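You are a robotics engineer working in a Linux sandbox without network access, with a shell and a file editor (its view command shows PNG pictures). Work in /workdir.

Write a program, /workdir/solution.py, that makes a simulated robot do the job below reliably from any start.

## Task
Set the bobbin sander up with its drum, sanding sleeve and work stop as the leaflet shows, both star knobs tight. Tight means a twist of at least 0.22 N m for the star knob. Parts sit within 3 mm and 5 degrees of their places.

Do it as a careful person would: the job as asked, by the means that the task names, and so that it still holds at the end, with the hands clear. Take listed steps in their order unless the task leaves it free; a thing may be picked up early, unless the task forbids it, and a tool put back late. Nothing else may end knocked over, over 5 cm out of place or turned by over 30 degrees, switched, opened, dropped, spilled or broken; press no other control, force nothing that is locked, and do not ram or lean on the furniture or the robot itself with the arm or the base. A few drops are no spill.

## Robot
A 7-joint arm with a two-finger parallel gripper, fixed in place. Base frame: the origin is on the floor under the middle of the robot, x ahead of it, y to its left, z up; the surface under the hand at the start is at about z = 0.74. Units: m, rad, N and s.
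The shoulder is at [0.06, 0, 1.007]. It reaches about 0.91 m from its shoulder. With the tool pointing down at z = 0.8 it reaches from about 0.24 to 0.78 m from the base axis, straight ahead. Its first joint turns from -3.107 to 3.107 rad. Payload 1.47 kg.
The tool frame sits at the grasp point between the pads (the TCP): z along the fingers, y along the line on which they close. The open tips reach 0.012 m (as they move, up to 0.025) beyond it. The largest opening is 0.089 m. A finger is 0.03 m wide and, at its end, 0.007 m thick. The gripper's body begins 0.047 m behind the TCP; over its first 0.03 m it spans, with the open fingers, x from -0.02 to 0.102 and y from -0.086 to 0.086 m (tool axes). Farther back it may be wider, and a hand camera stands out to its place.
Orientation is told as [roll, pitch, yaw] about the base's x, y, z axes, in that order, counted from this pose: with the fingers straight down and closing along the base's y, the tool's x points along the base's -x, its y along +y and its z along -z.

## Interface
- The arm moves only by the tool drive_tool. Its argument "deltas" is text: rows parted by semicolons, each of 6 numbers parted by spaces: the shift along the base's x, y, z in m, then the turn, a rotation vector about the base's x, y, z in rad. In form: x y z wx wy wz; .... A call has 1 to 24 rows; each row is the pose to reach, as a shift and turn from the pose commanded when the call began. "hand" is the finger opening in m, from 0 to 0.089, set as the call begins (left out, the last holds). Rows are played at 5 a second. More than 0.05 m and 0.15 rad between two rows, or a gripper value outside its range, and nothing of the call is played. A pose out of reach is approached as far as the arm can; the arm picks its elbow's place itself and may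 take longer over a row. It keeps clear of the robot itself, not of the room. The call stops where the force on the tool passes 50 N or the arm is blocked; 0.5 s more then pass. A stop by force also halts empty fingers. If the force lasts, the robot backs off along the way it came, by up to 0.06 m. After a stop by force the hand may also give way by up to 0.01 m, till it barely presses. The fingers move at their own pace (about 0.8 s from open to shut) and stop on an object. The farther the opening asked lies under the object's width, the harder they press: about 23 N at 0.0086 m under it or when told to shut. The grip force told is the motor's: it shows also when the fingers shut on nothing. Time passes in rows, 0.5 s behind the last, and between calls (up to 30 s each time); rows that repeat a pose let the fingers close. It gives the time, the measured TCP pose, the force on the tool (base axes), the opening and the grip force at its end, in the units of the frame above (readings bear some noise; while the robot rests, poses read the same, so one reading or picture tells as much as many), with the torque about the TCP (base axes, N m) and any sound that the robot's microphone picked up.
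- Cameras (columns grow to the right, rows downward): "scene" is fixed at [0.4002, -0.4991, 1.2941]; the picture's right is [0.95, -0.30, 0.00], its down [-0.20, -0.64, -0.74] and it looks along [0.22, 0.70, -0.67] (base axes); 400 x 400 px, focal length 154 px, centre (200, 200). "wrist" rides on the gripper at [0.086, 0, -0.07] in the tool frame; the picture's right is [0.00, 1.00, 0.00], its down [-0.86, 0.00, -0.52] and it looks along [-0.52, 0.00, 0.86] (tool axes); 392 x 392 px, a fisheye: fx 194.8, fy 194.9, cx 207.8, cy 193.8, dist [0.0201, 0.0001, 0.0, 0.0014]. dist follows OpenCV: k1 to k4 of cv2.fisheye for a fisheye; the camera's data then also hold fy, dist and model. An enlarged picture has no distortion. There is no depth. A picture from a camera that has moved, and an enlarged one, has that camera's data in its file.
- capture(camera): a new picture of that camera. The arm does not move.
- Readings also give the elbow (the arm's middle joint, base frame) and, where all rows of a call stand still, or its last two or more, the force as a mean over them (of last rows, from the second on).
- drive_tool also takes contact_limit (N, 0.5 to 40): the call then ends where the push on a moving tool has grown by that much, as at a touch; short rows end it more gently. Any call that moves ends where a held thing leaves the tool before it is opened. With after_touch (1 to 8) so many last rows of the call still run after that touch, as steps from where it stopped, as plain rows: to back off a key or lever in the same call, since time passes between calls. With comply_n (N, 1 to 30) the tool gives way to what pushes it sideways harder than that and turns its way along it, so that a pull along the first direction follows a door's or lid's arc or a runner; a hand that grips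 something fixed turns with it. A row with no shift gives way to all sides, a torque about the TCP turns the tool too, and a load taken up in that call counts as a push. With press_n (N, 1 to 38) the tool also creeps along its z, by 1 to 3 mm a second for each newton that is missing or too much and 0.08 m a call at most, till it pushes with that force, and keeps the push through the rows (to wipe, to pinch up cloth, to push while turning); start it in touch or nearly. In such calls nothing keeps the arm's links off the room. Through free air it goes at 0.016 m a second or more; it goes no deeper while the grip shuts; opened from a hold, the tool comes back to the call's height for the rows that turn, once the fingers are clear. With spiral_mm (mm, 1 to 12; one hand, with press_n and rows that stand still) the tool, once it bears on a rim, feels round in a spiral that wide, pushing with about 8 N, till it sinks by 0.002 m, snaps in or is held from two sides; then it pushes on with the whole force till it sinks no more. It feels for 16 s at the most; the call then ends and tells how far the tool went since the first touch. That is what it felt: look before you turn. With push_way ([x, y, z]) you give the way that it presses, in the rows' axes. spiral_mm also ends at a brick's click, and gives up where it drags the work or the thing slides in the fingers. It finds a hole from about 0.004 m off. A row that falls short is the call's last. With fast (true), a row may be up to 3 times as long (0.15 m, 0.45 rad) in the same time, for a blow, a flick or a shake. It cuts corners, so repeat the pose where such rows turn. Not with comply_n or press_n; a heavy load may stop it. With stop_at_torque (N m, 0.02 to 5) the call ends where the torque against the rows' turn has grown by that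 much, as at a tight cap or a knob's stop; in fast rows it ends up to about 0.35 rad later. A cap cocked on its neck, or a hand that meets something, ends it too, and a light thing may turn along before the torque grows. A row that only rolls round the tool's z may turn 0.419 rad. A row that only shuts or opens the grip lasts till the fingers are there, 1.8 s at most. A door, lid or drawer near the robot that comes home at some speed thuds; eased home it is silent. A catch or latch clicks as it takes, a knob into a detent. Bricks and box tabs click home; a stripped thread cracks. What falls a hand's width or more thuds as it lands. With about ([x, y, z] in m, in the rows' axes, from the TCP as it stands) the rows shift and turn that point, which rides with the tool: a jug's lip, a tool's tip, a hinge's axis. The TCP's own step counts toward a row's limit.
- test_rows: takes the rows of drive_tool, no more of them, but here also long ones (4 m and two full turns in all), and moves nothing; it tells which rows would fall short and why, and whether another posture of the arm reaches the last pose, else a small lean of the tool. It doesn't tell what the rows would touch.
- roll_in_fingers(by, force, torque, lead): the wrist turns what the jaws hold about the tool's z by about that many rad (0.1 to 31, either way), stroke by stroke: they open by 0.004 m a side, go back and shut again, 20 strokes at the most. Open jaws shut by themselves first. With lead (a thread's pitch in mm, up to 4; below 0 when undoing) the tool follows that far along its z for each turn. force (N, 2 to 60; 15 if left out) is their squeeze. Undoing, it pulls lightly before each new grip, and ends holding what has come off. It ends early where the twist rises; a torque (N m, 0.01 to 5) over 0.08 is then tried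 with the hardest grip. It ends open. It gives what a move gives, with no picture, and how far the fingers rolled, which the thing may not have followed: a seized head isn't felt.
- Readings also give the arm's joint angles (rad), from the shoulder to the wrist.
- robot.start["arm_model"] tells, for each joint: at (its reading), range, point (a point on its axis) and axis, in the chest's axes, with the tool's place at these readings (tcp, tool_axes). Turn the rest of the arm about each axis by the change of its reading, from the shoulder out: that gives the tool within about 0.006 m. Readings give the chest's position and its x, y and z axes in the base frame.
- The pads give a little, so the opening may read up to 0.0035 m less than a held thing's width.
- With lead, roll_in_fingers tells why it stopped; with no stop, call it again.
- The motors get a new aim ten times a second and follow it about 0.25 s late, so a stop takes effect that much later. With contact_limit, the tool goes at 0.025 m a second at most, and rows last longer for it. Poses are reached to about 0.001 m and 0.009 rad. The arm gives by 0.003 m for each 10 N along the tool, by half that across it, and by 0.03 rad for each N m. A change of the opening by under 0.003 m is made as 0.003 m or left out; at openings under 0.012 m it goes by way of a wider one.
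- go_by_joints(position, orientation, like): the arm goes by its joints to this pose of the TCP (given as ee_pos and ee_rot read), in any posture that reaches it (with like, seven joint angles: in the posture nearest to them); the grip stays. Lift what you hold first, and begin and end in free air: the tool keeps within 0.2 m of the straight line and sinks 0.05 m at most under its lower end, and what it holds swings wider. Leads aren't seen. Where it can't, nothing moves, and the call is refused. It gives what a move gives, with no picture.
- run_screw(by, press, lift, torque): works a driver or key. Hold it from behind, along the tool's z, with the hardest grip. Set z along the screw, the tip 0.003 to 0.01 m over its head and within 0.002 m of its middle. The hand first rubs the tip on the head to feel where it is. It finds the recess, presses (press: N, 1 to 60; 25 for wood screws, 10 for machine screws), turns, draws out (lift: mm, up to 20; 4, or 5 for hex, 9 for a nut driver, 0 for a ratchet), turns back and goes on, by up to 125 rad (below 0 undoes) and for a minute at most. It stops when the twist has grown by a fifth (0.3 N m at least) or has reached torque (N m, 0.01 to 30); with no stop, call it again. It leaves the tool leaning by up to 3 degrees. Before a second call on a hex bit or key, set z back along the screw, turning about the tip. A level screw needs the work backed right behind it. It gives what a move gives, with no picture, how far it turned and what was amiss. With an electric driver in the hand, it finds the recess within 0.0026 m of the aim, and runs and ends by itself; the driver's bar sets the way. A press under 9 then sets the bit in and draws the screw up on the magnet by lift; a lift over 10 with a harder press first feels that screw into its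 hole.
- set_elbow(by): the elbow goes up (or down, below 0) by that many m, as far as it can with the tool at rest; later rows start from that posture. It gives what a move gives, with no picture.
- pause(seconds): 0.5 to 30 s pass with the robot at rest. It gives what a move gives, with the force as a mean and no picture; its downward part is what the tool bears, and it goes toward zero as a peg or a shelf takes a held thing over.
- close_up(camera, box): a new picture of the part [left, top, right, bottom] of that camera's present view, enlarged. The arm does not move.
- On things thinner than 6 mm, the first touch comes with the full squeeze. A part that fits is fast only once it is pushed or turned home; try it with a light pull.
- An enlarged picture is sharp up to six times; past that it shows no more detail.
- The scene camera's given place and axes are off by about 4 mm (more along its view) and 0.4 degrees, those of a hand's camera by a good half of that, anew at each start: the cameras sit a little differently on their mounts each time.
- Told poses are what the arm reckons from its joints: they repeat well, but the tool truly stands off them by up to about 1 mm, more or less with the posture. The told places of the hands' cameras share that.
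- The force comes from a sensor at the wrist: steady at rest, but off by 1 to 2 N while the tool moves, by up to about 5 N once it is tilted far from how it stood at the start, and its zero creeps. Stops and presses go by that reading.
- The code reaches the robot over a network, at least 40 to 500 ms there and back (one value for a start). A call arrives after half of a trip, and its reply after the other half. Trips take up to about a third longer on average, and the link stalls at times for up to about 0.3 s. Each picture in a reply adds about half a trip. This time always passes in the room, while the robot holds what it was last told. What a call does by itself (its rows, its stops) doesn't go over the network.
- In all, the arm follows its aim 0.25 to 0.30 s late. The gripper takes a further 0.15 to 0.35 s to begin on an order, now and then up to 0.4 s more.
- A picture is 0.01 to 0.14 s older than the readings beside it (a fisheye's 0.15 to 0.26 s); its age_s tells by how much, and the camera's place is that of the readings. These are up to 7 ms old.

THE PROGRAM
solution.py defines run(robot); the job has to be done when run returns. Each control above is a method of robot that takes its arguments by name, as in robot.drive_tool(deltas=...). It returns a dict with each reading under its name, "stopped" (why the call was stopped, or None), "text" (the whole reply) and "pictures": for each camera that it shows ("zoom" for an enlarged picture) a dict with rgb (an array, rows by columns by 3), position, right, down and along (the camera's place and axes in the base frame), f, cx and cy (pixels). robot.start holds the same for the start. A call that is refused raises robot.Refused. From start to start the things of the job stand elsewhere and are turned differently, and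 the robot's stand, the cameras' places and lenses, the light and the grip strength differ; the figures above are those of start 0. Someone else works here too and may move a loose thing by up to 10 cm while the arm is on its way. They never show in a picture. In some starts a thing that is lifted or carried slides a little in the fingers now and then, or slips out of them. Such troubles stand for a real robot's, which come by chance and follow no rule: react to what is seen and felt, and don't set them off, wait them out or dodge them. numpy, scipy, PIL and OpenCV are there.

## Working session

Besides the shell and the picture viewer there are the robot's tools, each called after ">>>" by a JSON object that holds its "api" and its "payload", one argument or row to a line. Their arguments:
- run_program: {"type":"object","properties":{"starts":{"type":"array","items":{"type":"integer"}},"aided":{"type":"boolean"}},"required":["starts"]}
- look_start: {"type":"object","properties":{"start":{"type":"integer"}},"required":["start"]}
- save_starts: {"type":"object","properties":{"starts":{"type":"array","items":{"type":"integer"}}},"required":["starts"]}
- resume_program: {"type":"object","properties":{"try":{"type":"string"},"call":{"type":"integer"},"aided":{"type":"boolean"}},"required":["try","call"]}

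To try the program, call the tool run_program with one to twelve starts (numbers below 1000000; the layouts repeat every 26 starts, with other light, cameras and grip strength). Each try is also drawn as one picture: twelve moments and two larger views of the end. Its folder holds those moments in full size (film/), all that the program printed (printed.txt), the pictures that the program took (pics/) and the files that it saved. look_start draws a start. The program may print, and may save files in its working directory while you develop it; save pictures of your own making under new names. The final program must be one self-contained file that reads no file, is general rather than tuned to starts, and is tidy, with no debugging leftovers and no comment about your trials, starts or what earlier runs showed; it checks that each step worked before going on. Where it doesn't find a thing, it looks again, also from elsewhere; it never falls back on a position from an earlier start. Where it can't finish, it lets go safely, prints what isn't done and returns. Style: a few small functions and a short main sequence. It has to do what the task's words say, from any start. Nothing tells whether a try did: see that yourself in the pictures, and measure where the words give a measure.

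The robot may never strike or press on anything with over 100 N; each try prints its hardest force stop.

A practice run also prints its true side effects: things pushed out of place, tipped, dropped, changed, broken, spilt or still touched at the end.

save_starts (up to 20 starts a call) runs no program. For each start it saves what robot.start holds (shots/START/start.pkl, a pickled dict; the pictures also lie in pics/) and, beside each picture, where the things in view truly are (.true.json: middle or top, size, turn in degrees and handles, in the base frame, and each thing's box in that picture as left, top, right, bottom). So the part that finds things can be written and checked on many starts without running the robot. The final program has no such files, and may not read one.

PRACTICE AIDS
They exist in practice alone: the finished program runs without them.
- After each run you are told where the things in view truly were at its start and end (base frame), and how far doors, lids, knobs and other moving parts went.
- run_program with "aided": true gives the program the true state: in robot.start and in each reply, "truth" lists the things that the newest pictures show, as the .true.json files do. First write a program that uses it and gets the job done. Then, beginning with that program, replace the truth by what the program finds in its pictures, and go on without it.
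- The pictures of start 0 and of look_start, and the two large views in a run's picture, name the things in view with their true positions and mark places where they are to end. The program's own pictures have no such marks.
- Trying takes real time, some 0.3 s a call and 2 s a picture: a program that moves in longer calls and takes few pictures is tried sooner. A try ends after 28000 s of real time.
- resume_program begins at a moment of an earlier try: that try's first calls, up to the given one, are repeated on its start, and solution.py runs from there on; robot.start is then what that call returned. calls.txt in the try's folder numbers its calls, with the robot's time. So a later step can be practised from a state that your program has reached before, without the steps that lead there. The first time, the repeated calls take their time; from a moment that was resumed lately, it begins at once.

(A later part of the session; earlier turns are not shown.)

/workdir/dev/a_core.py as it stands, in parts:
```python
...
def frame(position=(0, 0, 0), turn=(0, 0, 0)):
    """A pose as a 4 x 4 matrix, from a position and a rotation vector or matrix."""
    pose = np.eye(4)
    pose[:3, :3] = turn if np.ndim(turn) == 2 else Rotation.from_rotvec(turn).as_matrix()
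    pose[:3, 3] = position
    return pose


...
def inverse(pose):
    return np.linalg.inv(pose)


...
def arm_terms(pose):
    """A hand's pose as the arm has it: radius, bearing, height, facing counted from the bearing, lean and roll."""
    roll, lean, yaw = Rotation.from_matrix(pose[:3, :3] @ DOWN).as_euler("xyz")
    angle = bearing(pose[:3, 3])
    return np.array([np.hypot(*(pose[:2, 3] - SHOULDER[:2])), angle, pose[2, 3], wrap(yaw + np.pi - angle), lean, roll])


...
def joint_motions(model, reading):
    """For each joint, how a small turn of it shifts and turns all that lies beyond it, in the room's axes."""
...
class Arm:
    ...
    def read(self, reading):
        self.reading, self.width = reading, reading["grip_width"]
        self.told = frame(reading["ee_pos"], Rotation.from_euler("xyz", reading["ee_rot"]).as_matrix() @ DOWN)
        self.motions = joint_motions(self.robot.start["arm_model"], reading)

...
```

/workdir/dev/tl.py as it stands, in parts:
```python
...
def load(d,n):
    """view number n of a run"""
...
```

```bash
cd /workdir && cat dev/d_bench.py dev/c_parts.py
```

```text
# ---------------------------------------------------------------- finding things on the bench

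CELL = 0.002
MAP_CORNER = np.array([-0.2, -0.7])
MAP_SHAPE = (850, 700)
SPOTS = grid(*(low + np.arange(0, count, 2) * CELL for low, count in zip(MAP_CORNER, MAP_SHAPE[::-1])), [TABLE_Z])
RACK_HEIGHT = 0.022
BOARD = ([oblong(0.078, 0.0875, 0.012)] + [circle(0.012) + (x, -0.0545, RACK_HEIGHT) for x in (-0.044, 0.044)]
         + [oblong(0.004, 0.042, RACK_HEIGHT) + (x, 0.042, 0) for x in (-0.024, 0.024)])
LEAFLET_SLOPE = np.array([0.186, 0.0, 0.265])
LEAFLET_HALF = np.array([0.0, 0.21, 0.0])
LOOSE = (RING, STOP, SLEEVE, DRUM, KNOB, WASHER)

Thing = namedtuple("Thing", "part pose")


def cells(points):
    """Where points lie on the maps of the bench, as pixel positions."""
    return (np.asarray(points)[..., :2] - MAP_CORNER) / CELL + 0.5


def paint(image, pixels, value):
    """Fills the convex outline of some pixel positions."""
    outline = cv2.convexHull(np.clip(pixels - 0.5, -5000, 5000).astype(np.float32))
    cv2.fillConvexPoly(image, np.round(outline).astype(np.int32), float(value))


def table_top(views, table):
    """A map of the table top: the outline of the largest stretch of its colour."""
    seen = np.max([view.sample(colour_map(view, table, "table"), SPOTS) * view.shows(SPOTS) for view in views], 0)
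    seen = cv2.erode((seen > 0.5).astype(np.uint8).reshape(-1, MAP_SHAPE[0] // 2), np.ones((5, 5), np.uint8))
    labels = cv2.connectedComponents(seen)[1].ravel()
    top = np.zeros(MAP_SHAPE, np.float32)
    paint(top, cells(SPOTS[labels == np.bincount(labels)[1:].argmax() + 1]), 1)
    return top


def leaflet_face(heights, sides):
    """Points on the leaflet, by shares of its slope and of its half width."""
    return grid(heights, sides) @ [LEAFLET_SLOPE, LEAFLET_HALF]


def find_leaflet(views, table, sander):
    """The pose of the middle of the leaflet's lower edge, which stands somewhere behind the sander."""
    heights, sides = np.linspace(0.04, 0.7, 10), np.linspace(-0.95, 0.95, 15)
    inner = np.r_[leaflet_face([0.03], sides), leaflet_face(heights, [-0.96, 0.96]), leaflet_face([0.2, 0.5], sides)]
    outer = np.r_[leaflet_face([-0.03, -0.1], sides), leaflet_face(heights, [-1.06, 1.06])]
    papers = [colour_map(view, table, "paper") for view in views]
    for view, paper in zip(views, papers):
        paint(paper, view.project(apply(sander, PLATE)), 0)
    best = np.array([0.2, 0.0, 0.0])
    for spans in ((0.1, 0.2, 0.5), (0.02, 0.04, 0.1), (0.005, 0.01, 0.02)):
        tries = best + grid(*(np.linspace(-span, span, 13) for span in spans))
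        poses = np.array([sander @ frame((x, y, -PLATE_HEIGHT), yaw * UP) for x, y, yaw in tries])
        score = sum(sign * view.sample(paper, apply_all(poses, points)).sum(1)
                    for view, paper in zip(views, papers) for sign, points in ((1, inner), (-1, outer)))
        best = tries[score.argmax()]
    return poses[score.argmax()]


def find_board(things):
    """The pose of the parts board, if the ring and the washers are seen at their places on it; else None."""
    rings, washers = ([pose[:2, 3] for part, pose in things if part is kind] for kind in (RING, WASHER))
    if len(rings) + len(washers) < 3:
        return None
    way = rings[0] - np.mean(washers, axis=0)
    if abs(np.hypot(*way) - 0.0975) > 0.008 or abs(np.hypot(*np.subtract(*washers)) - 0.088) > 0.008:
        return None
    return frame((*(rings[0] - 0.44 * way), TABLE_Z), np.arctan2(-way[0], way[1]) * UP)


def rest_turns(part, tilt):
    """The ways in which a part can be turned when it rests on a level surface at this tilt."""
    span = part.period if tilt in (0, np.pi) else 2 * np.pi if part is KNOB else np.pi
    return [Rotation.from_euler("zyz", [part.period / 2 if tilt else 0, tilt, yaw]).as_matrix()
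            for yaw in np.arange(0, max(span - 0.01, 0.01), 0.1 if part is STOP else 0.2)]


def outline_score(view, likeness, corners):
    """For each set of corners: the share of its outline that lies on an edge with the part's colour inside."""
    pixels = view.project(corners)
    outline = np.take_along_axis(pixels, (pixels @ circle(1, count=16)[:, :2].T).argmax(1)[..., None], 1)
    sides = np.roll(outline, -1, 1) - outline
    lengths = np.linalg.norm(sides, axis=-1) + 1e-9
    marks = outline[:, :, None] + sides[:, :, None] * np.array([0.17, 0.5, 0.83])[:, None]
    stride = np.maximum(1.5, 0.003 * view.focal[0] / np.linalg.norm(corners[:, 0] - view.eye, axis=1))
    normals = (sides[..., ::-1] * (1, -1) / lengths[..., None] * stride[:, None, None])[:, :, None]
    merit = lookup(likeness, marks - normals) * np.tanh(edge_strength(view.rgb, marks, normals, 1) / 0.12)
    merit *= 1 - 0.4 * lookup(likeness, marks + normals)
    return np.average(merit.mean(2), axis=1, weights=lengths)


def in_sight(view, points, slant=1.2):
    """Which points a wide view shows near and steeply enough for finding a part there."""
    rays = points - view.eye
    return view.shows(points) & (np.hypot(rays[..., 0], rays[..., 1]) < -slant * rays[..., 2])


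def along_sight(view, pose, heights):
    """The poses that lie on one line of sight with this one, at the given heights."""
    ray = pose[:3, 3] - view.eye
    return np.array([shifted(pose, ray * (height - pose[2, 3]) / ray[2]) for height in heights])


def best_rest(view, likeness, part, tilt, supports):
    """The pose of a part resting at this tilt that suits the picture best, and its score."""
    blobs = np.zeros(likeness.shape, np.uint8)
    cv2.drawContours(blobs, cv2.findContours((likeness > 0.4).astype(np.uint8), cv2.RETR_EXTERNAL,
                                             cv2.CHAIN_APPROX_SIMPLE)[0], -1, 1, -1)
    corners, turns = part.points[::max(1, len(part.points) // 50)], rest_turns(part, tilt)
    middles = supports - (part.points @ turns[0][2]).min() * UP
    middles = middles[view.sample(blobs, middles) > 0]
    middles = middles[in_sight(view, middles, 1.0 if tilt else 1.2)]
    best, found = 0.0, None
    for turn in turns:
        spots = middles[view.sample(blobs, middles[:, None] + 0.5 * corners[::3] @ turn.T).mean(1) > 0.8]
        if len(spots):
            scores = outline_score(view, likeness, spots[:, None] + corners @ turn.T)
            if scores.max() > best:
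                best, found = scores.max(), frame(spots[scores.argmax()], turn)
    return found, best


def resting_doubt(part, pose, height):
    """How unsure the pose of a resting part is: it may shift and turn on its surface."""
    return np.array([0.004, 0.004, height, 0.003, 0.003, 0.15 if part.period or abs(pose[2, 2]) < 0.95 else 1e-4])


def settle(view, part, pose):
    """Fits a resting part to a picture; a flat one may also lie on pegs or rails."""
    doubt = resting_doubt(part, pose, 0.004 if part in (WASHER, RING) else 0.0005)
    if part in (WASHER, RING) and view.dist is not None:
        pose = refine(view, part, pose, doubt)[0]
        pose = best_match(view, part, along_sight(view, pose, TABLE_Z + np.arange(0.003, 0.034, 0.002)))
    if part is KNOB:
        pose = refine(view, part, pose, doubt)[0]
        fits = [refine(view, part, pose @ frame(turn=yaw * UP), doubt) for yaw in (-0.35, 0, 0.35)]
        return max(fits, key=lambda fit: fit[1])
    return refine(view, part, pose, doubt)


def likeliest(view, likeness, part, supports):
    """The likeliest pose of a part on one of these spots, standing rather than lying, and whether it is sure."""
    best, found, sure = 0.0, None, False
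    for tilt in part.tilts:
        handicap = 0.1 if tilt else 0
        pose, score = best_rest(view, likeness, part, tilt, supports) if best < 1.75 else (None, 0)
        if score >= 0.5:
            pose, quality = settle(view, part, pose)
            L("    spot", part.name, pose[:3, 3], round(pose[2, 2], 2), round(score, 2), round(quality, 2))  #D
            if score + quality - handicap > best:
                best, found = score + quality - handicap, pose
                sure = bool(quality > 0.45 and score + quality > (1.4 if part is KNOB else 1.15))
    return found, sure


def leaning(views, part, pose):
    """The best fit to these pictures of a part that leans on something."""
    fits = []
    for turn in np.r_[[(0, 0, 0)], circle(0.25, count=8)]:
        fit = nudged(pose, np.r_[0, 0, 0, turn]), 0
        for view in views:
            fit = refine(view, part, fit[0], np.array([0.008, 0.008, 0.008, 0.15, 0.15, 0.15]))
        fits.append(fit)
    return max(fits, key=lambda fit: fit[1])


class Bench:
    """What is known about the table and all that stands on it."""

    def __init__(self, table, sander, views):
        self.table, self.sander = table, sander
        self.top = table_top(views, table)
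        self.leaflet = find_leaflet(views, table, sander)
        self.board = None
        self.loose, self.fitted, self.failed_grips = [], [], []

    def supports(self, part):
        """The spots on which a part may rest: on the plate, on the table or, if flat, on the parts board."""
        spots = SPOTS[lookup(self.top, cells(SPOTS)) > 0]
        on_plate = np.all(np.abs(apply(inverse(self.sander), spots)[:, :2]) < PLATE_HALF, axis=1)
        levels = (0, RACK_HEIGHT) if part in (WASHER, RING) else (0,)
        return np.concatenate([spots[on_plate] + PLATE_HEIGHT * UP] + [spots[~on_plate] + z * UP for z in levels])

    def spot(self, view):
        """The loose parts that a wide view shows."""
        free = np.ones(view.rgb.shape[:2], np.float32)
        paint(free, view.project(apply(self.leaflet, leaflet_face(np.linspace(0, 1, 9), np.linspace(-1, 1, 15)))), 0)
        for part, pose in self.fitted:
            paint(free, view.project(apply(pose, part.points)), 0)
        found = []
        for part in LOOSE:
            likeness, supports = colour_map(view, self.table, part.colour), self.supports(part)
            if part is STOP and self.board is not None:
                paint(likeness, view.project(apply(self.board, BOARD[0])), 0)
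            for _ in range(self.left(part)):
                pose, sure = likeliest(view, likeness * free, part, supports)
                if pose is None:
                    break
                paint(free if sure else likeness, view.project(apply(pose, part.points)), 0)
                found += [Thing(part, pose)] * sure
        return found

    def update(self, view):
        """Takes in what a wide view shows, and gives that; what it does not show is remembered."""
        seen = self.spot(view)
        board = find_board(seen)
        self.board = self.board if board is None else board
        unseen = [old for old in self.loose
                  if not any(new.part is old.part and distance(new.pose, old.pose) < 0.04 for new in seen)]
        known = seen + sorted(unseen, key=lambda thing: in_sight(view, thing.pose[:3, 3]))
        self.loose = [thing for part in LOOSE for thing in [one for one in known if one.part is part][:self.left(part)]]
        return seen

    def left(self, part):
        return part.count - sum(thing.part is part for thing in self.fitted)

    def forget(self, thing):
        self.loose = [other for other in self.loose if other.part is not thing.part
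                      or distance(other.pose, thing.pose) > 0.03]

    def others(self, thing):
        """All parts but this one."""
        return [other for other in self.loose + self.fitted if distance(other.pose, thing.pose) > 0.015]

    def clearance(self, things):
        """A map of how far each spot of the bare table lies from its edge and from all that stands on it."""
        bare = (self.relief(things) < TABLE_Z + 0.001) & (self.top > 0)
        return CELL * cv2.distanceTransform(bare.astype(np.uint8), cv2.DIST_L2, 5)

    def relief(self, things):
        """A map of heights: the table, the sander, the leaflet, the parts board and these things."""
        posts = [circle(radius) + tip for radius, tip in ((0.0065, SPINDLE_TIP), (0.004, STUD_TIP), (0.004, PIN_TIP))]
        shapes = [apply(self.sander, points) for points in [PLATE] + posts]
        shapes += [apply(self.leaflet, leaflet_face([low, low + 0.05], [-1.04, 1.04])) for low in np.arange(0, 1, 0.05)]
        shapes += [apply(self.board, points) for points in BOARD if self.board is not None]
        shapes += [apply(pose, part.points) for part, pose in things]
        heights = np.full(MAP_SHAPE, TABLE_Z, np.float32)
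        for points in sorted(shapes, key=lambda points: points[:, 2].max()):
            paint(heights, cells(points), points[:, 2].max())
        return heights
# ---------------------------------------------------------------- the parts
# A part's frame lies at its middle, with z up as it is fitted.

class Part:
    """A part's look: convex `pieces` give its outline, and `bores` are its holes, each by its two rims.
    It looks the same after a turn by `period` (0 if it is round); `tilts` are the ways it can lie."""

    def __init__(self, name, count, colour, pieces, bores, period=0, tilts=(0,)):
        self.name, self.count, self.colour, self.pieces, self.bores = name, count, colour, pieces, bores
        self.period, self.tilts = period, tilts
        self.points = np.concatenate(pieces)
        self.half = np.abs(self.points).max(0)
        bulk = np.concatenate([self.points * (x, y, 1) for x, y in product((1, 0.66, 0.33, 0), (1, 0.5))])
        self.bulk = bulk[::len(bulk) // 400 * 2 + 1]


def turned(radius, half, chamfer):
    """The edges of a chamfered cylinder."""
    return np.concatenate([circle(radius - inset, side * (half - chamfer + inset), 72)
                           for inset in (0, chamfer) for side in (-1, 1)])


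def bore(radius, half, x=0.0):
    return np.array([circle(radius, side * half) + (x, 0, 0) for side in (-1, 1)])


def star(scale, z):
    """The six-lobed outline of a knob's head."""
    points = circle(1.0, 0.0, 72)
    radius = 0.0186 + 0.0016 * np.cos(6 * np.arctan2(points[:, 1], points[:, 0]))
    return points * (scale * radius)[:, None] + z * UP


def oblong(half_x, half_y, z):
    corners = np.array([[-1, -1], [1, -1], [1, 1], [-1, 1]]) * (half_x, half_y)
    return np.c_[corners, np.full(4, z)]


WASHER = Part("washer", 2, "steel", [turned(0.0266, 0.003, 0.0004)], [bore(0.0068, 0.0026)])
RING = Part("throat ring", 1, "red", [turned(0.0458, 0.004, 0.0008)], [bore(0.029, 0.0032)])
SUNK_RING = Part("throat ring", 1, "red", [circle(0.0467, 0.004)], RING.bores)
DRUM = Part("rubber drum", 1, "black", [turned(0.024, 0.045, 0.0015)], [bore(0.007, 0.0438)], 0, (0, np.pi / 2))
SLEEVE = Part("sanding sleeve", 1, "brown", [turned(0.027, 0.0448, 0.0)], [bore(0.025, 0.0448)], 0, (0, np.pi / 2))
KNOB = Part("star knob", 2, "black",
            [np.r_[star(0.91, 0.0135), star(1, 0.011), star(1, 0.002), star(0.88, -0.001)],
             np.r_[circle(0.0105, -0.0135), circle(0.0105, -0.001)]], [], np.pi / 3,
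            (0, 1.1, np.pi / 2, np.pi))
STOP = Part("work stop", 1, "wood", [np.r_[oblong(0.07, 0.019, -0.011), oblong(0.07, 0.019, 0.011)]],
            [bore(0.0045, 0.011, side * HOLE_SPACING / 2) for side in (-1, 1)], np.pi)


# ---------------------------------------------------------------- fitting a part to a picture

def along_polygon(view, pose, corners, spacing):
    """Points about `spacing` pixels apart on a closed polygon, and its outward normals in the picture."""
    closed = np.r_[corners, corners[:1]]
    run = np.r_[0, np.cumsum(np.linalg.norm(np.diff(view.project(apply(pose, closed)), axis=0), axis=1))]
    marks = np.linspace(0, run[-1], int(np.clip(run[-1] / spacing, 8, 160)), endpoint=False)
    points, ahead = (np.stack([np.interp(at, run, axis) for axis in closed.T], 1) for at in (marks, marks + 0.2))
    way = view.project(apply(pose, ahead)) - view.project(apply(pose, points))
    return points, np.c_[way[:, 1], -way[:, 0]] / (np.linalg.norm(way, axis=1, keepdims=True) + 1e-12)


def depth_in(view, pose, shape, points):
    """How many pixels these points lie within the outline of a convex shape, both in a part's frame."""
    outline = cv2.convexHull(view.project(apply(pose, shape)).astype(np.float32))
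    return np.array([cv2.pointPolygonTest(outline, tuple(pixel), True) for pixel in view.project(apply(pose, points))])


def contour(view, part, pose):
    """The edges that a part in this pose would show: points in its frame, and normals in the picture."""
    spacing = 2 if view.dist is not None else 4
    curves = []
    for piece in part.pieces:
        order = cv2.convexHull(view.project(apply(pose, piece)).astype(np.float32), returnPoints=False)[:, 0]
        points, normals = along_polygon(view, pose, piece[order], spacing)
        free = np.all([(depth_in(view, pose, other, points) < -1) | (other is piece) for other in part.pieces], axis=0)
        curves.append((points[free], normals[free]))
    for rims in part.bores:
        near, far = rims if apply(inverse(pose), view.eye)[2] < 0 else rims[::-1]
        edges = [along_polygon(view, pose, rim, spacing) for rim in (near, far)]
        through = [depth_in(view, pose, other, points) > 0 for other, (points, _) in zip((far, near), edges)]
        if np.concatenate(through).mean() > 0.3:
            curves += [(points[free], normals[free]) for (points, normals), free in zip(edges, through)]
        elif apply(inverse(pose), view.eye)[2] / near[0, 2] > 1.5:
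            curves.append(edges[0])
    points, normals = (np.concatenate(column) for column in zip(*curves))
    keep = view.shows(apply(pose, points))
    return points[keep], normals[keep]


def edge_strength(image, pixels, normals, stride):
    """The colour change across each point, relative to the brightness there."""
    outer, inner = (lookup(image, pixels + side * stride * normals) for side in (1, -1))
    return np.linalg.norm(outer - inner, axis=-1) / (np.linalg.norm(outer + inner, axis=-1) / 2 + 60)


def nearest_edges(image, pixels, normals, reach):
    """How far along each normal the clearest nearby edge lies, in pixels, and how clear it is from 0 to 1."""
    offsets = np.arange(-reach - 0.5, reach + 0.6, 0.5)
    line = pixels[:, None] + normals[:, None] * offsets[:, None]
    slope = np.linalg.norm(lookup(image, line + normals[:, None]) - lookup(image, line - normals[:, None]), axis=-1)
    peaks = (slope[:, 1:-1] >= slope[:, :-2]) & (slope[:, 1:-1] > slope[:, 2:])
    merit = np.sqrt(slope[:, 1:-1]) * peaks * np.exp(-0.5 * (offsets[1:-1] / reach) ** 2)
    best, row = merit.argmax(1) + 1, np.arange(len(pixels))
    offset = offsets[best] + 0.5 * np.clip(summit(*(slope[row, best + k] for k in (-1, 0, 1))), -1, 1)
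    clear = ramp(edge_strength(image, pixels + normals * offset[:, None], normals, 1.5), 0.03, 0.12)
    return offset, clear * peaks.any(1)


def best_match(view, part, poses):
    """Of several nearby poses, the one whose contour lies best on the picture's edges."""
    points, normals = contour(view, part, poses[len(poses) // 2])
    if len(points) < 10:
        return poses[len(poses) // 2]
    stride = 1.2 if view.dist is not None else 2.5
    image = cv2.GaussianBlur(view.rgb, (0, 0), 0.6 * stride)
    pixels = view.project(apply_all(poses, points))
    return poses[np.tanh(edge_strength(image, pixels, normals, stride) / 0.2).mean(1).argmax()]


def refine(view, part, pose, doubt, anchor=None):
    """Fits a pose to the picture's edges. `doubt` tells how far it may be from `anchor`: three shifts and three
    turns in the room's axes. Gives the pose and the share of its contour that lies on edges."""
    anchor = pose if anchor is None else anchor
    image = cv2.GaussianBlur(view.rgb, (0, 0), 0.8)
    for reach in (3, 2, 2, 1.5) if view.dist is not None else (8, 6, 4, 3, 2):
        points, normals = contour(view, part, pose)
        if len(points) < 10:
            return pose, 0.0
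        pixels = view.project(apply(pose, points))
        offset, clear = nearest_edges(image, pixels, normals, reach)
        slopes = np.stack([np.sum((view.project(apply(nudged(pose, 1e-5 * axis), points)) - pixels) * normals, 1)
                           for axis in np.eye(6)], 1) / 1e-5
        strayed = np.r_[pose[:3, 3] - anchor[:3, 3], turn_between(anchor, pose)]
        change = np.zeros(6)
        for _ in range(4):
            weight = 0.3 * clear / (1 + ((offset - slopes @ change) / (0.3 * reach)) ** 2)
            change = np.linalg.solve(slopes.T @ (slopes * weight[:, None]) + np.diag(np.power(doubt, -2.0)),
                                     slopes.T @ (weight * offset) - strayed / np.square(doubt))
        pose = nudged(pose, change)
    return pose, float(np.mean(clear * (np.abs(offset - slopes @ change) < 0.6 * reach)))
```

```bash
cd /workdir && cat dev/b_sander.py; cat /tmp/an3.py; cat dev/ex9.py; cat dev/ex6.py; cat dev/params.txt; ls
```

```text
# ---------------------------------------------------------------- colours

def table_colour(view):
    """The usual colour of the table top in this view: the most common one within the arm's reach."""
    radius, angle = grid(np.arange(0.3, 0.75, 0.015), np.arange(-0.7, 1.4, 0.03)).T
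    spots = np.c_[SHOULDER[0] + radius * np.cos(angle), radius * np.sin(angle), np.full(len(angle), TABLE_Z)]
    colours = view.sample(view.rgb, spots)
    colours = colours[colours.min(1) > 70]
    tint = np.log(colours[:, ::2] / colours[:, 1:2])
    votes = [np.sum(np.abs(tint - one).max(1) < 0.025) for one in tint[::8]]
    return np.median(colours[np.abs(tint - tint[::8][np.argmax(votes)]).max(1) < 0.035], axis=0)


def ramp(value, off, on):
    return np.clip((value - off) / (on - off), 0, 1)


def colour_map(view, table, colour):
    """How much each pixel looks like this colour, from 0 to 1, judged against the table's colour."""
    logs = np.log(cv2.GaussianBlur(view.rgb, (0, 0), 0.6) / table + 0.03).astype(np.float32)
    light, red, blue = np.exp(logs[..., 1]), logs[..., 0] - logs[..., 1], logs[..., 2] - logs[..., 1]
    if colour == "green":
        return ramp(red, -0.18, -0.3)
    if colour == "plate":
        return ramp(blue - red, 0.1, 0.18) * ramp(light, 0.25, 0.35) * ramp(red, -0.3, -0.2)
    if colour == "red":
        return ramp(red, 0.4, 0.6) * ramp(blue, -0.14, -0.06)
    if colour == "brown":
        return ramp(red - blue, 0.14, 0.26) * ramp(light, 0.66, 0.52) * ramp(red, 0.7, 0.55)
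    if colour == "wood":
        glare = ramp(view.rgb[..., 0], 245, 254)
        return ramp(red - blue + 0.1 * glare, 0.14, 0.26) * ramp(light, 0.22, 0.36) * ramp(red, 0.36, 0.28)
    if colour == "black":
        return ramp(light - 0.8 * np.clip(blue, 0, 0.2), 0.56, 0.42) * ramp(np.abs(red + 0.03), 0.24, 0.16)
    if colour == "steel":
        return ramp(blue - red, -0.02, 0.05) * ramp(light, 0.2, 0.3) * ramp(red, -0.28, -0.18)
    if colour == "paper":
        return ramp(blue - red, 0.05, 0.11) * ramp(light, 0.7, 0.9)
    return ramp(np.abs(blue - red + 0.03), 0.14, 0.1) * ramp(light, 0.5, 0.65) * ramp(np.abs(red), 0.16, 0.1)


# ---------------------------------------------------------------- the sander
# Its frame lies on the spindle's axis in the top of the plate, x to the back and y toward the stud.

PLATE_HEIGHT = 0.026
PLATE_HALF = np.array([0.11, 0.145])
PLATE = grid(*(np.linspace(-half, half, 9) for half in PLATE_HALF), [0.0])
SCREWS = grid([-0.098, 0.098], [-0.133, 0.133], [0.0])
HOLE_SPACING = 0.076
SPINDLE_TIP = np.array([0.0, 0.0, 0.101])
STUD_TIP = np.array([-HOLE_SPACING / 2, 0.1, 0.037])
PIN_TIP = np.array([HOLE_SPACING / 2, 0.1, 0.016])


def spot_sander(view, table):
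    """The rough pose of the sander from its green well and grey plate; None if it is not in view."""
    green, plate = colour_map(view, table, "green"), colour_map(view, table, "plate")
    spots = grid(np.arange(-0.1, 0.9, 0.004), np.arange(-0.6, 0.8, 0.004), [TABLE_Z + PLATE_HEIGHT])
    well = np.r_[circle(0.02, count=8), circle(0.04, count=16)]
    score = (view.sample(green, spots[:, None] + well).mean(1)
             * view.sample(plate, spots[:, None] + circle(0.055, count=16)).mean(1))
    if score.max() < 0.3:
        return None
    centre = spots[score > 0.9 * score.max()].mean(0)
    rim = np.r_[grid([-1, 1], np.linspace(-1, 1, 15), [0]), grid(np.linspace(-1, 1, 11), [-1, 1], [0])]

    def match(pose):
        inner, outer = (view.sample(plate, apply(pose, rim * np.r_[PLATE_HALF + gap, 0])).mean()
                        for gap in (-0.005, 0.008))
        return inner - outer

    return max((frame(centre, (bearing(centre) + yaw) * UP) for yaw in np.arange(-1.57, 1.57, 0.015)), key=match)


def find_screws(view, sander, reach=0.006):
    """The corner screws that the view shows near their expected places, as (screw, ray in camera axes)."""
    cell = 0.0004
    steps = np.arange(-17, 18) * cell
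    disc = ramp(np.hypot(*np.meshgrid(steps, steps)), 0.0036, 0.0048).astype(np.float32)
    half = 17 + int(reach / cell)
    steps = np.arange(-half, half + 1) * cell
    found = []
    for screw in SCREWS:
        patch = view.sample(view.rgb, apply(sander, screw + grid(steps, steps, [0.0]))).mean(1)
        score = cv2.matchTemplate(patch.reshape(len(steps), -1), disc, cv2.TM_CCOEFF_NORMED)
        i, j = np.unravel_index(score.argmax(), score.shape)
        if score[i, j] > 0.72 and 0 < min(i, j) and max(i, j) < len(score) - 1:
            peak = np.array([i + summit(*score[i - 1:i + 2, j]), j + summit(*score[i, j - 1:j + 2])])
            spot = apply(sander, screw + np.r_[(peak - len(score) // 2) * cell, 0])
            found.append((screw, apply(inverse(view.pose), spot)))
    return found


def summit(before, peak, after):
    """Where a parabola through three equally spaced values peaks, counted from the middle one."""
    return 0.5 * (before - after) / np.minimum(before - 2 * peak + after, -1e-9)


def screw_misses(camera, sander, screws):
    """By how many millimetres the camera's rays pass the screws."""
    misses = []
    for screw, ray in screws:
        local = apply(inverse(camera) @ sander, screw)
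        misses.extend(1000 * np.cross(local, ray / np.linalg.norm(ray)))
    return misses


def calibrate(views, table):
    """Fits the errors of the arm and its camera, and the sander's pose, to the screws in several views; None if too
    few are seen."""
    guesses = [guess for guess in (spot_sander(view, table) for view in views[::2]) if guess is not None]
    rough = max(guesses, key=lambda guess: sum(len(find_screws(view, guess, 0.014)) for view in views))
    usual = np.r_[[0.002] * 7, [0.003] * 3, [0.008] * 3]

    def adopt(x):
        for view in views:
            view.correct(x[:13])
        return nudged(rough, np.r_[x[13:15], 0, 0, 0, x[15]])

    def misses(x, sightings):
        sander = adopt(x)
        seen = [screw_misses(view.pose, sander, screws) for view, screws in zip(views, sightings)]
        return np.r_[np.concatenate(seen) / 0.3, x[:13] / usual]

    x = np.zeros(16)
    for reach in (0.014, 0.007, 0.004):
        sander = adopt(x)
        sightings = [find_screws(view, sander, reach) for view in views]
        if sum(len(screws) >= 2 for screws in sightings) < 4:
            return None
        x = least_squares(misses, x, x_scale=0.001, loss="soft_l1", args=(sightings,)).x
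    return x[:13], adopt(x)


def sander_in(view, sander):
    """The sander's pose as one view has it, which takes out the arm's own errors in this posture."""
    screws = find_screws(view, sander)

    def misses(x):
        return np.r_[np.array(screw_misses(view.pose, nudged(sander, np.r_[x[:3], 0, 0, x[3]]), screws)) / 0.2,
                     x / (0.001, 0.001, 0.0005, 0.004)]

    x = least_squares(misses, np.zeros(4), x_scale=0.001, loss="soft_l1").x
    return nudged(sander, np.r_[x[:3], 0, 0, x[3]])


exec(open('/workdir/dev/lay.py').read().split("if __name__")[0])
import re
st=pickle.load(open('/workdir/shots/0/start.pkl','rb')); model=st['arm_model']
print({k:np.round(v,3).tolist() for k,v in model.items()})
def sv(J):
    m=joint_motions(model,{'chest position':st['chest position'],'joint angles':J})
    link=frame(st['chest position'])
    for p,a,at,q in zip(model['point'],model['axis'],model['at'],J): link=link@frame(p,np.multiply(a,q-at))@inverse(frame(p))
    tcp=apply(link,model['tcp'])
    Jm=np.c_[m[:,:3]+np.cross(m[:,3:],tcp),0.3*m[:,3:]]
    return np.linalg.svd(Jm)[1][-1]
rows=[]
for f in sorted(glob.glob('/workdir/runs/0[1-3]*/log.txt')):
    prev=None;n=0
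    for l in open(f):
        m=re.search(r'#(\d+) (\w+) .*? p=\[(.*?)\] r=\[(.*?)\] F=\[(.*?)\].*J=\[(.*?)\]',l)
        if not m: continue
        p,r,F,J=(np.array(m[i].split(','),float) for i in (3,4,5,6))
        if m[2]=='pause' and prev is not None:
            H=frame(p,Rotation.from_euler('xyz',r).as_matrix()@DOWN)
            n+=1
            rows.append((sv(J),f.split('/')[3],int(m[1]),n,np.linalg.norm(p-prev)*1000,arm_terms(H),J))
        else: n=0
        prev=p
print(len(rows))
print('moving pauses')
for r in rows:
    if r[3]>=3 and r[4]>0.5 and '038' not in r[1]: print('%.3f'%r[0],*r[1:4],'%.1f'%r[4],np.round(r[5],2),r[6])
print('least sv')
seen=set()
for r in sorted(rows,key=lambda r:r[0]):
    k=(r[1],r[2]-r[3])
    if k in seen: continue
    seen.add(k)
    same=[x for x in rows if (x[1],x[2]-x[3])==k]
    print('%.3f'%r[0],r[1],r[2],[round(x[4],1) for x in same],np.round(r[5],2),r[6])
    if len(seen)>45: break
def restore(robot, run_name, done):
    data=_pickle.load(open('/workdir/runs/'+run_name+'/data.pkl','rb')); B=Bench.__new__(Bench)
    robot = Spy(robot)
    if 'arm_model' not in robot.start: robot.start=dict(robot.start,arm_model=data['model'])
    arm = Arm(robot)
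    B.table,B.sander,B.top,B.leaflet,B.loose=data['table'],data['S'],data['top'].astype(np.float32),data['leaflet'],[]
    B.board,B.failed_grips=data.get('board'),[]
    B.fitted=[Thing(s.part,B.sander@s.seat) for s in STEPS[:done]]
    arm.errors=data['errors']; keep(arm,B)
    return arm,B
def run(robot):
    arm,bench=restore(robot,'037_start1039',6)
    step=STEPS[6]
    n=_pickle.load(open('/workdir/runs/037_start1039/note385_between.pkl','rb'))
    arm.load=STOP; arm.asked=0.027
    arm.hold=inverse(raised(n['pose'],0.0136))@arm.pose
    room = step.room(bench, bench.loose + bench.fitted)
    seat, drop = step.release(bench, room, arm.hold)[3:]
    goal=within_reach(raised(bench.sander @ seat @ arm.hold, step.entry + CARRY_GAP))
    heights = widened(bench.relief(bench.loose + bench.fitted), 0.016) + CARRY_GAP
    points = np.r_[hand_points(arm.width), apply(inverse(arm.hold), arm.load.bulk)]
    poses=route(arm.pose, goal, points, heights, True) + [goal]
    for p in poses: L(arm_terms(p), p[:3,3])
    arm.follow(poses[:19],contact_limit=10)
    for p in poses[19:]:
        arm.move(p,contact_limit=10); T(arm)
def restore(robot, run_name, done):
    data=_pickle.load(open('/workdir/runs/'+run_name+'/data.pkl','rb')); B=Bench.__new__(Bench)
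    robot = Spy(robot)
    if 'arm_model' not in robot.start: robot.start=dict(robot.start,arm_model=_pickle.load(open('/workdir/shots/%d/start.pkl'%(int(run_name.split('start')[1])%26),'rb'))['arm_model'])
    arm = Arm(robot)
    B.table,B.sander,B.top,B.leaflet,B.loose=data['table'],data['S'],data['top'].astype(np.float32),data['leaflet'],[]
    B.board,B.failed_grips=data.get('board'),[]
    B.fitted=[Thing(s.part,B.sander@s.seat) for s in STEPS[:done]]
    arm.errors=data['errors'] if 'errors' in data else np.r_[np.zeros(7),data['mount'][:3,3],Rotation.from_matrix(data['mount'][:3,:3]).as_rotvec()]; keep(arm,B)
    return arm,B
def run(robot):
    exec(open('/workdir/dev/params.txt').read(),globals())
    arm,bench=restore(robot,RUN,DONE)
    for step in STEPS[DONE:DONE+COUNT]:
        L("STEP",step.name)
        fit(arm,bench,step)
RUN='020_start13';DONE=3;AT=(0.36,-0.33);DROPS=[(0.0,0.95),(0.0,0.95)]
__pycache__
dev
pics
runs
shots
solution.py
start0
```

```bash
cd /workdir && sed -i '4d' /tmp/an3.py && time python3 /tmp/an3.py 2>&1 | cut -c1-220 | head -120
```

```text
5249
moving pauses
least sv
0.002 037_start1081 113 [np.float64(0.6), np.float64(0.1)] [0.7  0.93 0.92 1.55 0.8  0.  ] [ 0.6  1.3  0.1  0.4  0.6  1.7 -1.8]
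0.002 037_start1081 116 [np.float64(0.0)] [0.7  0.93 0.92 1.55 0.8  0.  ] [ 0.6  1.3  0.1  0.4  0.6  1.7 -1.8]
0.002 028_start14 210 [np.float64(0.1)] [ 0.5   0.68  0.88  0.01  0.6  -0.  ] [-0.2  0.   0.8  2.6 -0.3 -0.1  0.2]
0.002 020_start13 53 [np.float64(0.3), np.float64(0.0)] [0.5  0.22 0.9  0.14 0.7  0.01] [-0.1  0.1  0.1  2.4 -1.7 -0.2  1.3]
0.003 025_start14 36 [np.float64(0.2), np.float64(0.0)] [ 0.48 -0.56  0.88 -0.    0.6  -0.01] [-0.4 -0.  -0.1  2.7  0.1 -0.1 -0.1]
0.003 025_start14 64 [np.float64(0.4), np.float64(0.1)] [ 0.48 -0.55  0.88 -0.    0.6   0.  ] [-0.6 -0.   0.   2.7 -0.  -0.1  0. ]
0.003 015_start2 160 [np.float64(0.4), np.float64(0.0)] [ 0.56 -0.08  0.92  0.01  0.01 -0.  ] [ 0.   1.2 -0.8  0.4 -2.4 -1.7  3. ]
0.003 015_start2 163 [np.float64(0.0)] [ 0.56 -0.08  0.92  0.01  0.01 -0.  ] [ 0.   1.2 -0.8  0.4 -2.4 -1.7  3. ]
0.003 037_start1039 301 [np.float64(1.1), np.float64(0.1)] [ 0.5  -0.95  0.88  0.01  0.6   0.01] [-0.4  0.  -0.5  2.6  0.3 -0.1 -0.3]
0.003 015_start2 181 [np.float64(0.3), np.float64(0.1)] [ 0.55 -0.08  0.92  0.01  0.01  0.  ] [ 0.1  1.2 -0.9  0.4 -2.3 -1.7  2.9]
0.003 015_start2 184 [np.float64(0.1)] [ 0.55 -0.08  0.92  0.01  0.01  0.  ] [ 0.1  1.2 -0.9  0.4 -2.3 -1.7  2.9]
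0.003 015_start2 215 [np.float64(0.1)] [ 0.55 -0.08  0.92  0.    0.01  0.  ] [ 0.1  1.2 -0.9  0.4 -2.3 -1.7  2.9]
0.003 015_start2 217 [np.float64(0.0)] [ 0.55 -0.08  0.92  0.    0.01  0.  ] [ 0.1  1.2 -0.9  0.4 -2.3 -1.7  2.9]
0.003 015_start2 236 [np.float64(0.2)] [ 0.55 -0.08  0.92  0.    0.   -0.  ] [ 0.1  1.2 -0.9  0.4 -2.3 -1.7  2.9]
0.003 015_start2 238 [np.float64(0.0)] [ 0.55 -0.08  0.92  0.    0.   -0.  ] [ 0.1  1.2 -0.9  0.4 -2.3 -1.7  2.9]
0.003 015_start2 171 [np.float64(0.1)] [ 0.56 -0.1   0.92  0.01  0.01  0.  ] [ 0.   1.2 -0.9  0.4 -2.3 -1.7  2.9]
0.003 015_start2 173 [np.float64(0.0)] [ 0.56 -0.1   0.92  0.01  0.01  0.  ] [ 0.   1.2 -0.9  0.4 -2.3 -1.7  2.9]
0.003 015_start2 204 [np.float64(0.2)] [ 0.56 -0.08  0.92  0.01  0.01 -0.  ] [ 0.   1.2 -0.9  0.4 -2.3 -1.7  2.9]
0.003 015_start2 206 [np.float64(0.0)] [ 0.56 -0.08  0.92  0.01  0.01 -0.  ] [ 0.   1.2 -0.9  0.4 -2.3 -1.7  2.9]
0.003 025_start14 309 [np.float64(0.4), np.float64(0.0)] [ 0.5  -0.74  0.88 -0.    0.6  -0.  ] [-1.2  0.   0.4  2.6 -0.2 -0.1  0.2]
0.005 020_start14 334 [np.float64(2.4), np.float64(3.5), np.float64(0.2), np.float64(0.1)] [ 0.54  0.02  0.89 -0.02  0.69  0.  ] [ 0.2  0.1  0.   2.4  1.1 -0.2 -1. ]
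0.005 038_start1039 12 [np.float64(9.5), np.float64(20.5), np.float64(27.1), np.float64(33.8), np.float64(55.4), np.float64(86.5)] [ 0.54 -0.08  0.92  0.02  0.69  0.01] [-0.1  0.   0.   2.5  0.1 -0.1 -0.1]
0.006 028_start11 414 [np.float64(0.3), np.float64(0.0)] [0.49 0.08 0.88 0.   0.6  0.  ] [ 1.1 -0.  -1.   2.6 -0.3 -0.1  0.2]
0.006 038_start1039 25 [np.float64(60.4), np.float64(12.9), np.float64(0.0)] [ 0.55 -0.07  0.94  0.05  0.74  0.05] [-0.   0.  -0.1  2.5 -0.2 -0.1  0.2]
0.006 038_start1039 29 [np.float64(0.1)] [ 0.55 -0.1   0.94  0.02  0.72  0.02] [-0.1  0.  -0.   2.4 -0.1 -0.1  0.1]
0.007 015_start2 247 [np.float64(0.4), np.float64(0.0)] [ 0.56 -0.08  0.92  0.01  0.01  0.  ] [ 0.1  1.2 -1.   0.5 -2.3 -1.6  2.9]
0.007 015_start2 250 [np.float64(0.0)] [ 0.56 -0.08  0.92  0.01  0.01  0.  ] [ 0.1  1.2 -1.   0.5 -2.3 -1.6  2.9]
0.007 015_start2 225 [np.float64(0.2)] [ 0.56 -0.1   0.92  0.01  0.01  0.  ] [ 0.1  1.2 -0.9  0.5 -2.3 -1.6  2.9]
0.007 015_start2 227 [np.float64(0.0)] [ 0.56 -0.1   0.92  0.01  0.01  0.  ] [ 0.1  1.2 -0.9  0.5 -2.3 -1.6  2.9]
0.007 015_start2 192 [np.float64(0.4), np.float64(0.0)] [ 0.56 -0.08  0.92  0.    0.02  0.  ] [ 0.1  1.2 -1.   0.5 -2.3 -1.7  2.9]
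0.007 015_start2 195 [np.float64(0.0)] [ 0.56 -0.08  0.92  0.    0.02  0.  ] [ 0.1  1.2 -1.   0.5 -2.3 -1.7  2.9]
0.008 020_start15 63 [np.float64(0.4), np.float64(0.1)] [ 0.67  0.94  0.79 -0.15  0.7   0.  ] [ 1.4  0.9 -0.7  1.6 -1.6 -0.3  2. ]
0.008 015_start2 127 [np.float64(0.1)] [0.54 0.02 0.96 0.33 0.   0.  ] [ 0.1  1.1 -0.7  0.5 -2.5 -1.7  2.6]
0.008 015_start2 131 [np.float64(0.5), np.float64(0.0)] [0.54 0.02 0.96 0.33 0.   0.  ] [ 0.1  1.1 -0.7  0.5 -2.5 -1.7  2.6]
0.008 015_start2 136 [np.float64(0.1)] [ 0.54  0.02  0.96  0.34  0.01 -0.  ] [ 0.1  1.1 -0.7  0.5 -2.5 -1.7  2.6]
0.008 015_start2 140 [np.float64(0.0)] [ 0.54  0.02  0.96  0.34  0.01 -0.  ] [ 0.1  1.1 -0.7  0.5 -2.5 -1.7  2.6]
0.008 037_start1039 391 [np.float64(23.2), np.float64(0.3), np.float64(0.0)] [ 0.56 -0.01  0.96 -0.07  0.77 -0.02] [ 0.1  0.  -0.2  2.4 -0.7 -0.1  0.6]
0.008 037_start1039 395 [np.float64(0.0)] [ 0.56 -0.01  0.96 -0.08  0.77 -0.02] [ 0.1  0.  -0.2  2.4 -0.7 -0.1  0.6]
0.009 015_start4 59 [np.float64(0.2)] [ 0.49 -0.08  0.9   0.08  0.7  -0.01] [ 2.4 -0.  -2.3  2.4  1.7 -0.1 -1.7]
0.009 015_start4 54 [np.float64(0.6), np.float64(0.1)] [ 0.49 -0.08  0.9   0.08  0.7  -0.01] [ 2.4 -0.  -2.3  2.4  1.7 -0.1 -1.6]
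0.009 031_start24 55 [np.float64(1.1), np.float64(2.4), np.float64(0.0)] [ 0.54  0.4   0.9  -0.04  0.7   0.01] [ 0.9  0.1 -0.3  2.4  1.2 -0.1 -1. ]
0.010 014_start2 55 [np.float64(0.3), np.float64(0.0)] [ 0.54  0.02  0.9  -0.02  0.7   0.01] [ 0.1  0.1  0.   2.4  0.7 -0.2 -0.6]
0.010 020_start14 189 [np.float64(0.0)] [ 0.54  0.02  0.9  -0.03  0.7  -0.  ] [ 0.4  0.1 -0.2  2.4  1.  -0.1 -0.9]
0.011 028_start14 56 [np.float64(0.5), np.float64(0.4), np.float64(0.0)] [ 0.54  0.02  0.9  -0.02  0.7   0.  ] [-0.2  0.1  0.1  2.3 -1.3 -0.1  1.2]
0.011 014_start2 60 [np.float64(0.2)] [ 0.54  0.02  0.9  -0.02  0.68 -0.  ] [ 0.3  0.1 -0.2  2.4  0.8 -0.1 -0.7]
0.011 025_start14 163 [np.float64(0.4), np.float64(0.1)] [ 0.44 -0.81  0.88  0.    0.6   0.  ] [-0.7 -0.1 -0.3  2.7 -0.9 -0.1  0.7]
real	0m8.043s
user	0m7.524s
sys	0m0.105s
```

```bash
cd /workdir && cat > /tmp/an4.py <<'EOF'
exec(open('/workdir/dev/lay.py').read().split("if __name__")[0])
st=pickle.load(open('/workdir/shots/0/start.pkl','rb')); model=st['arm_model']
for k,v in model.items():
    print(k, np.round(v,4).tolist() if not isinstance(v,str) else v)
def fk(J):
    link=frame(st['chest position'])
    for p,a,at,q in zip(model['point'],model['axis'],model['at'],J): link=link@frame(p,np.multiply(a,q-at))@inverse(frame(p))
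    return link@frame(model['tcp'],Rotation.from_matrix(np.array(model['tool_axes']).T).as_matrix())
def sv(J):
    m=joint_motions(model,{'chest position':st['chest position'],'joint angles':J})
    tcp=fk(J)[:3,3]
    Jm=np.c_[m[:,:3]+np.cross(m[:,3:],tcp),0.3*m[:,3:]]
    return np.linalg.svd(Jm)[1][-1]
if __name__=='__main__':
  for j4 in np.arange(1.8,3.05,0.1):
    js=np.arange(-0.6,0.6,0.002)
    s=[sv([0,0,0,j4,0,j6,0]) for j6 in js]
    j6=js[np.argmin(s)]
    H=fk([0,0,0,j4,0,j6,0]); t=arm_terms(H)
    zP=t[2]+t[0]/np.tan(t[4])
    print('%.1f %.3f sv %.4f'%(j4,j6,min(s)),np.round(t,3),'P',round(zP,3),'dist from P',round(t[0]/np.sin(t[4]),3))
EOF
python3 /tmp/an4.py
```

```text
at [-1.6195, -0.8009, 0.78, 1.9818, 0.5398, 1.7619, 2.2379]
range [[-3.0543, 3.0543], [-2.0246, 2.0595], [-3.0543, 3.0543], [-0.0524, 3.159], [-3.0543, 3.0543], [-1.6581, 3.1067], [-3.0543, 3.0543]]
point [[0.06, 0.0, 0.0], [0.06, 0.0, 0.0], [0.0702, 0.2101, 0.2039], [0.1059, 0.1824, 0.2307], [0.3376, -0.0471, 0.361], [0.3376, -0.0471, 0.361], [0.3846, -0.1068, 0.264]]
axis [[0.0, 0.0, 1.0], [0.9988, -0.0487, 0.0], [0.035, 0.7172, 0.696], [0.7339, 0.4543, -0.505], [0.6079, -0.771, 0.1899], [0.7853, 0.6191, -0.0003], [-0.0003, -0.0001, -1.0]]Traceback (most recent call last):
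  File "/tmp/an4.py", line 4, in <module>
    print(k, np.round(v,4).tolist() if not isinstance(v,str) else v)
             ~~~~~~~~^^^^^
    return _wrapfunc(a, 'round', decimals=decimals, out=out)
    return _wrapit(obj, method, *args, **kwds)
    result = getattr(arr, method)(*args, **kwds)
numpy._core._exceptions._UFuncOutputCastingError: Cannot cast ufunc 'multiply' output from dtype('float64') to dtype('bool') with casting rule 'same_kind'
```

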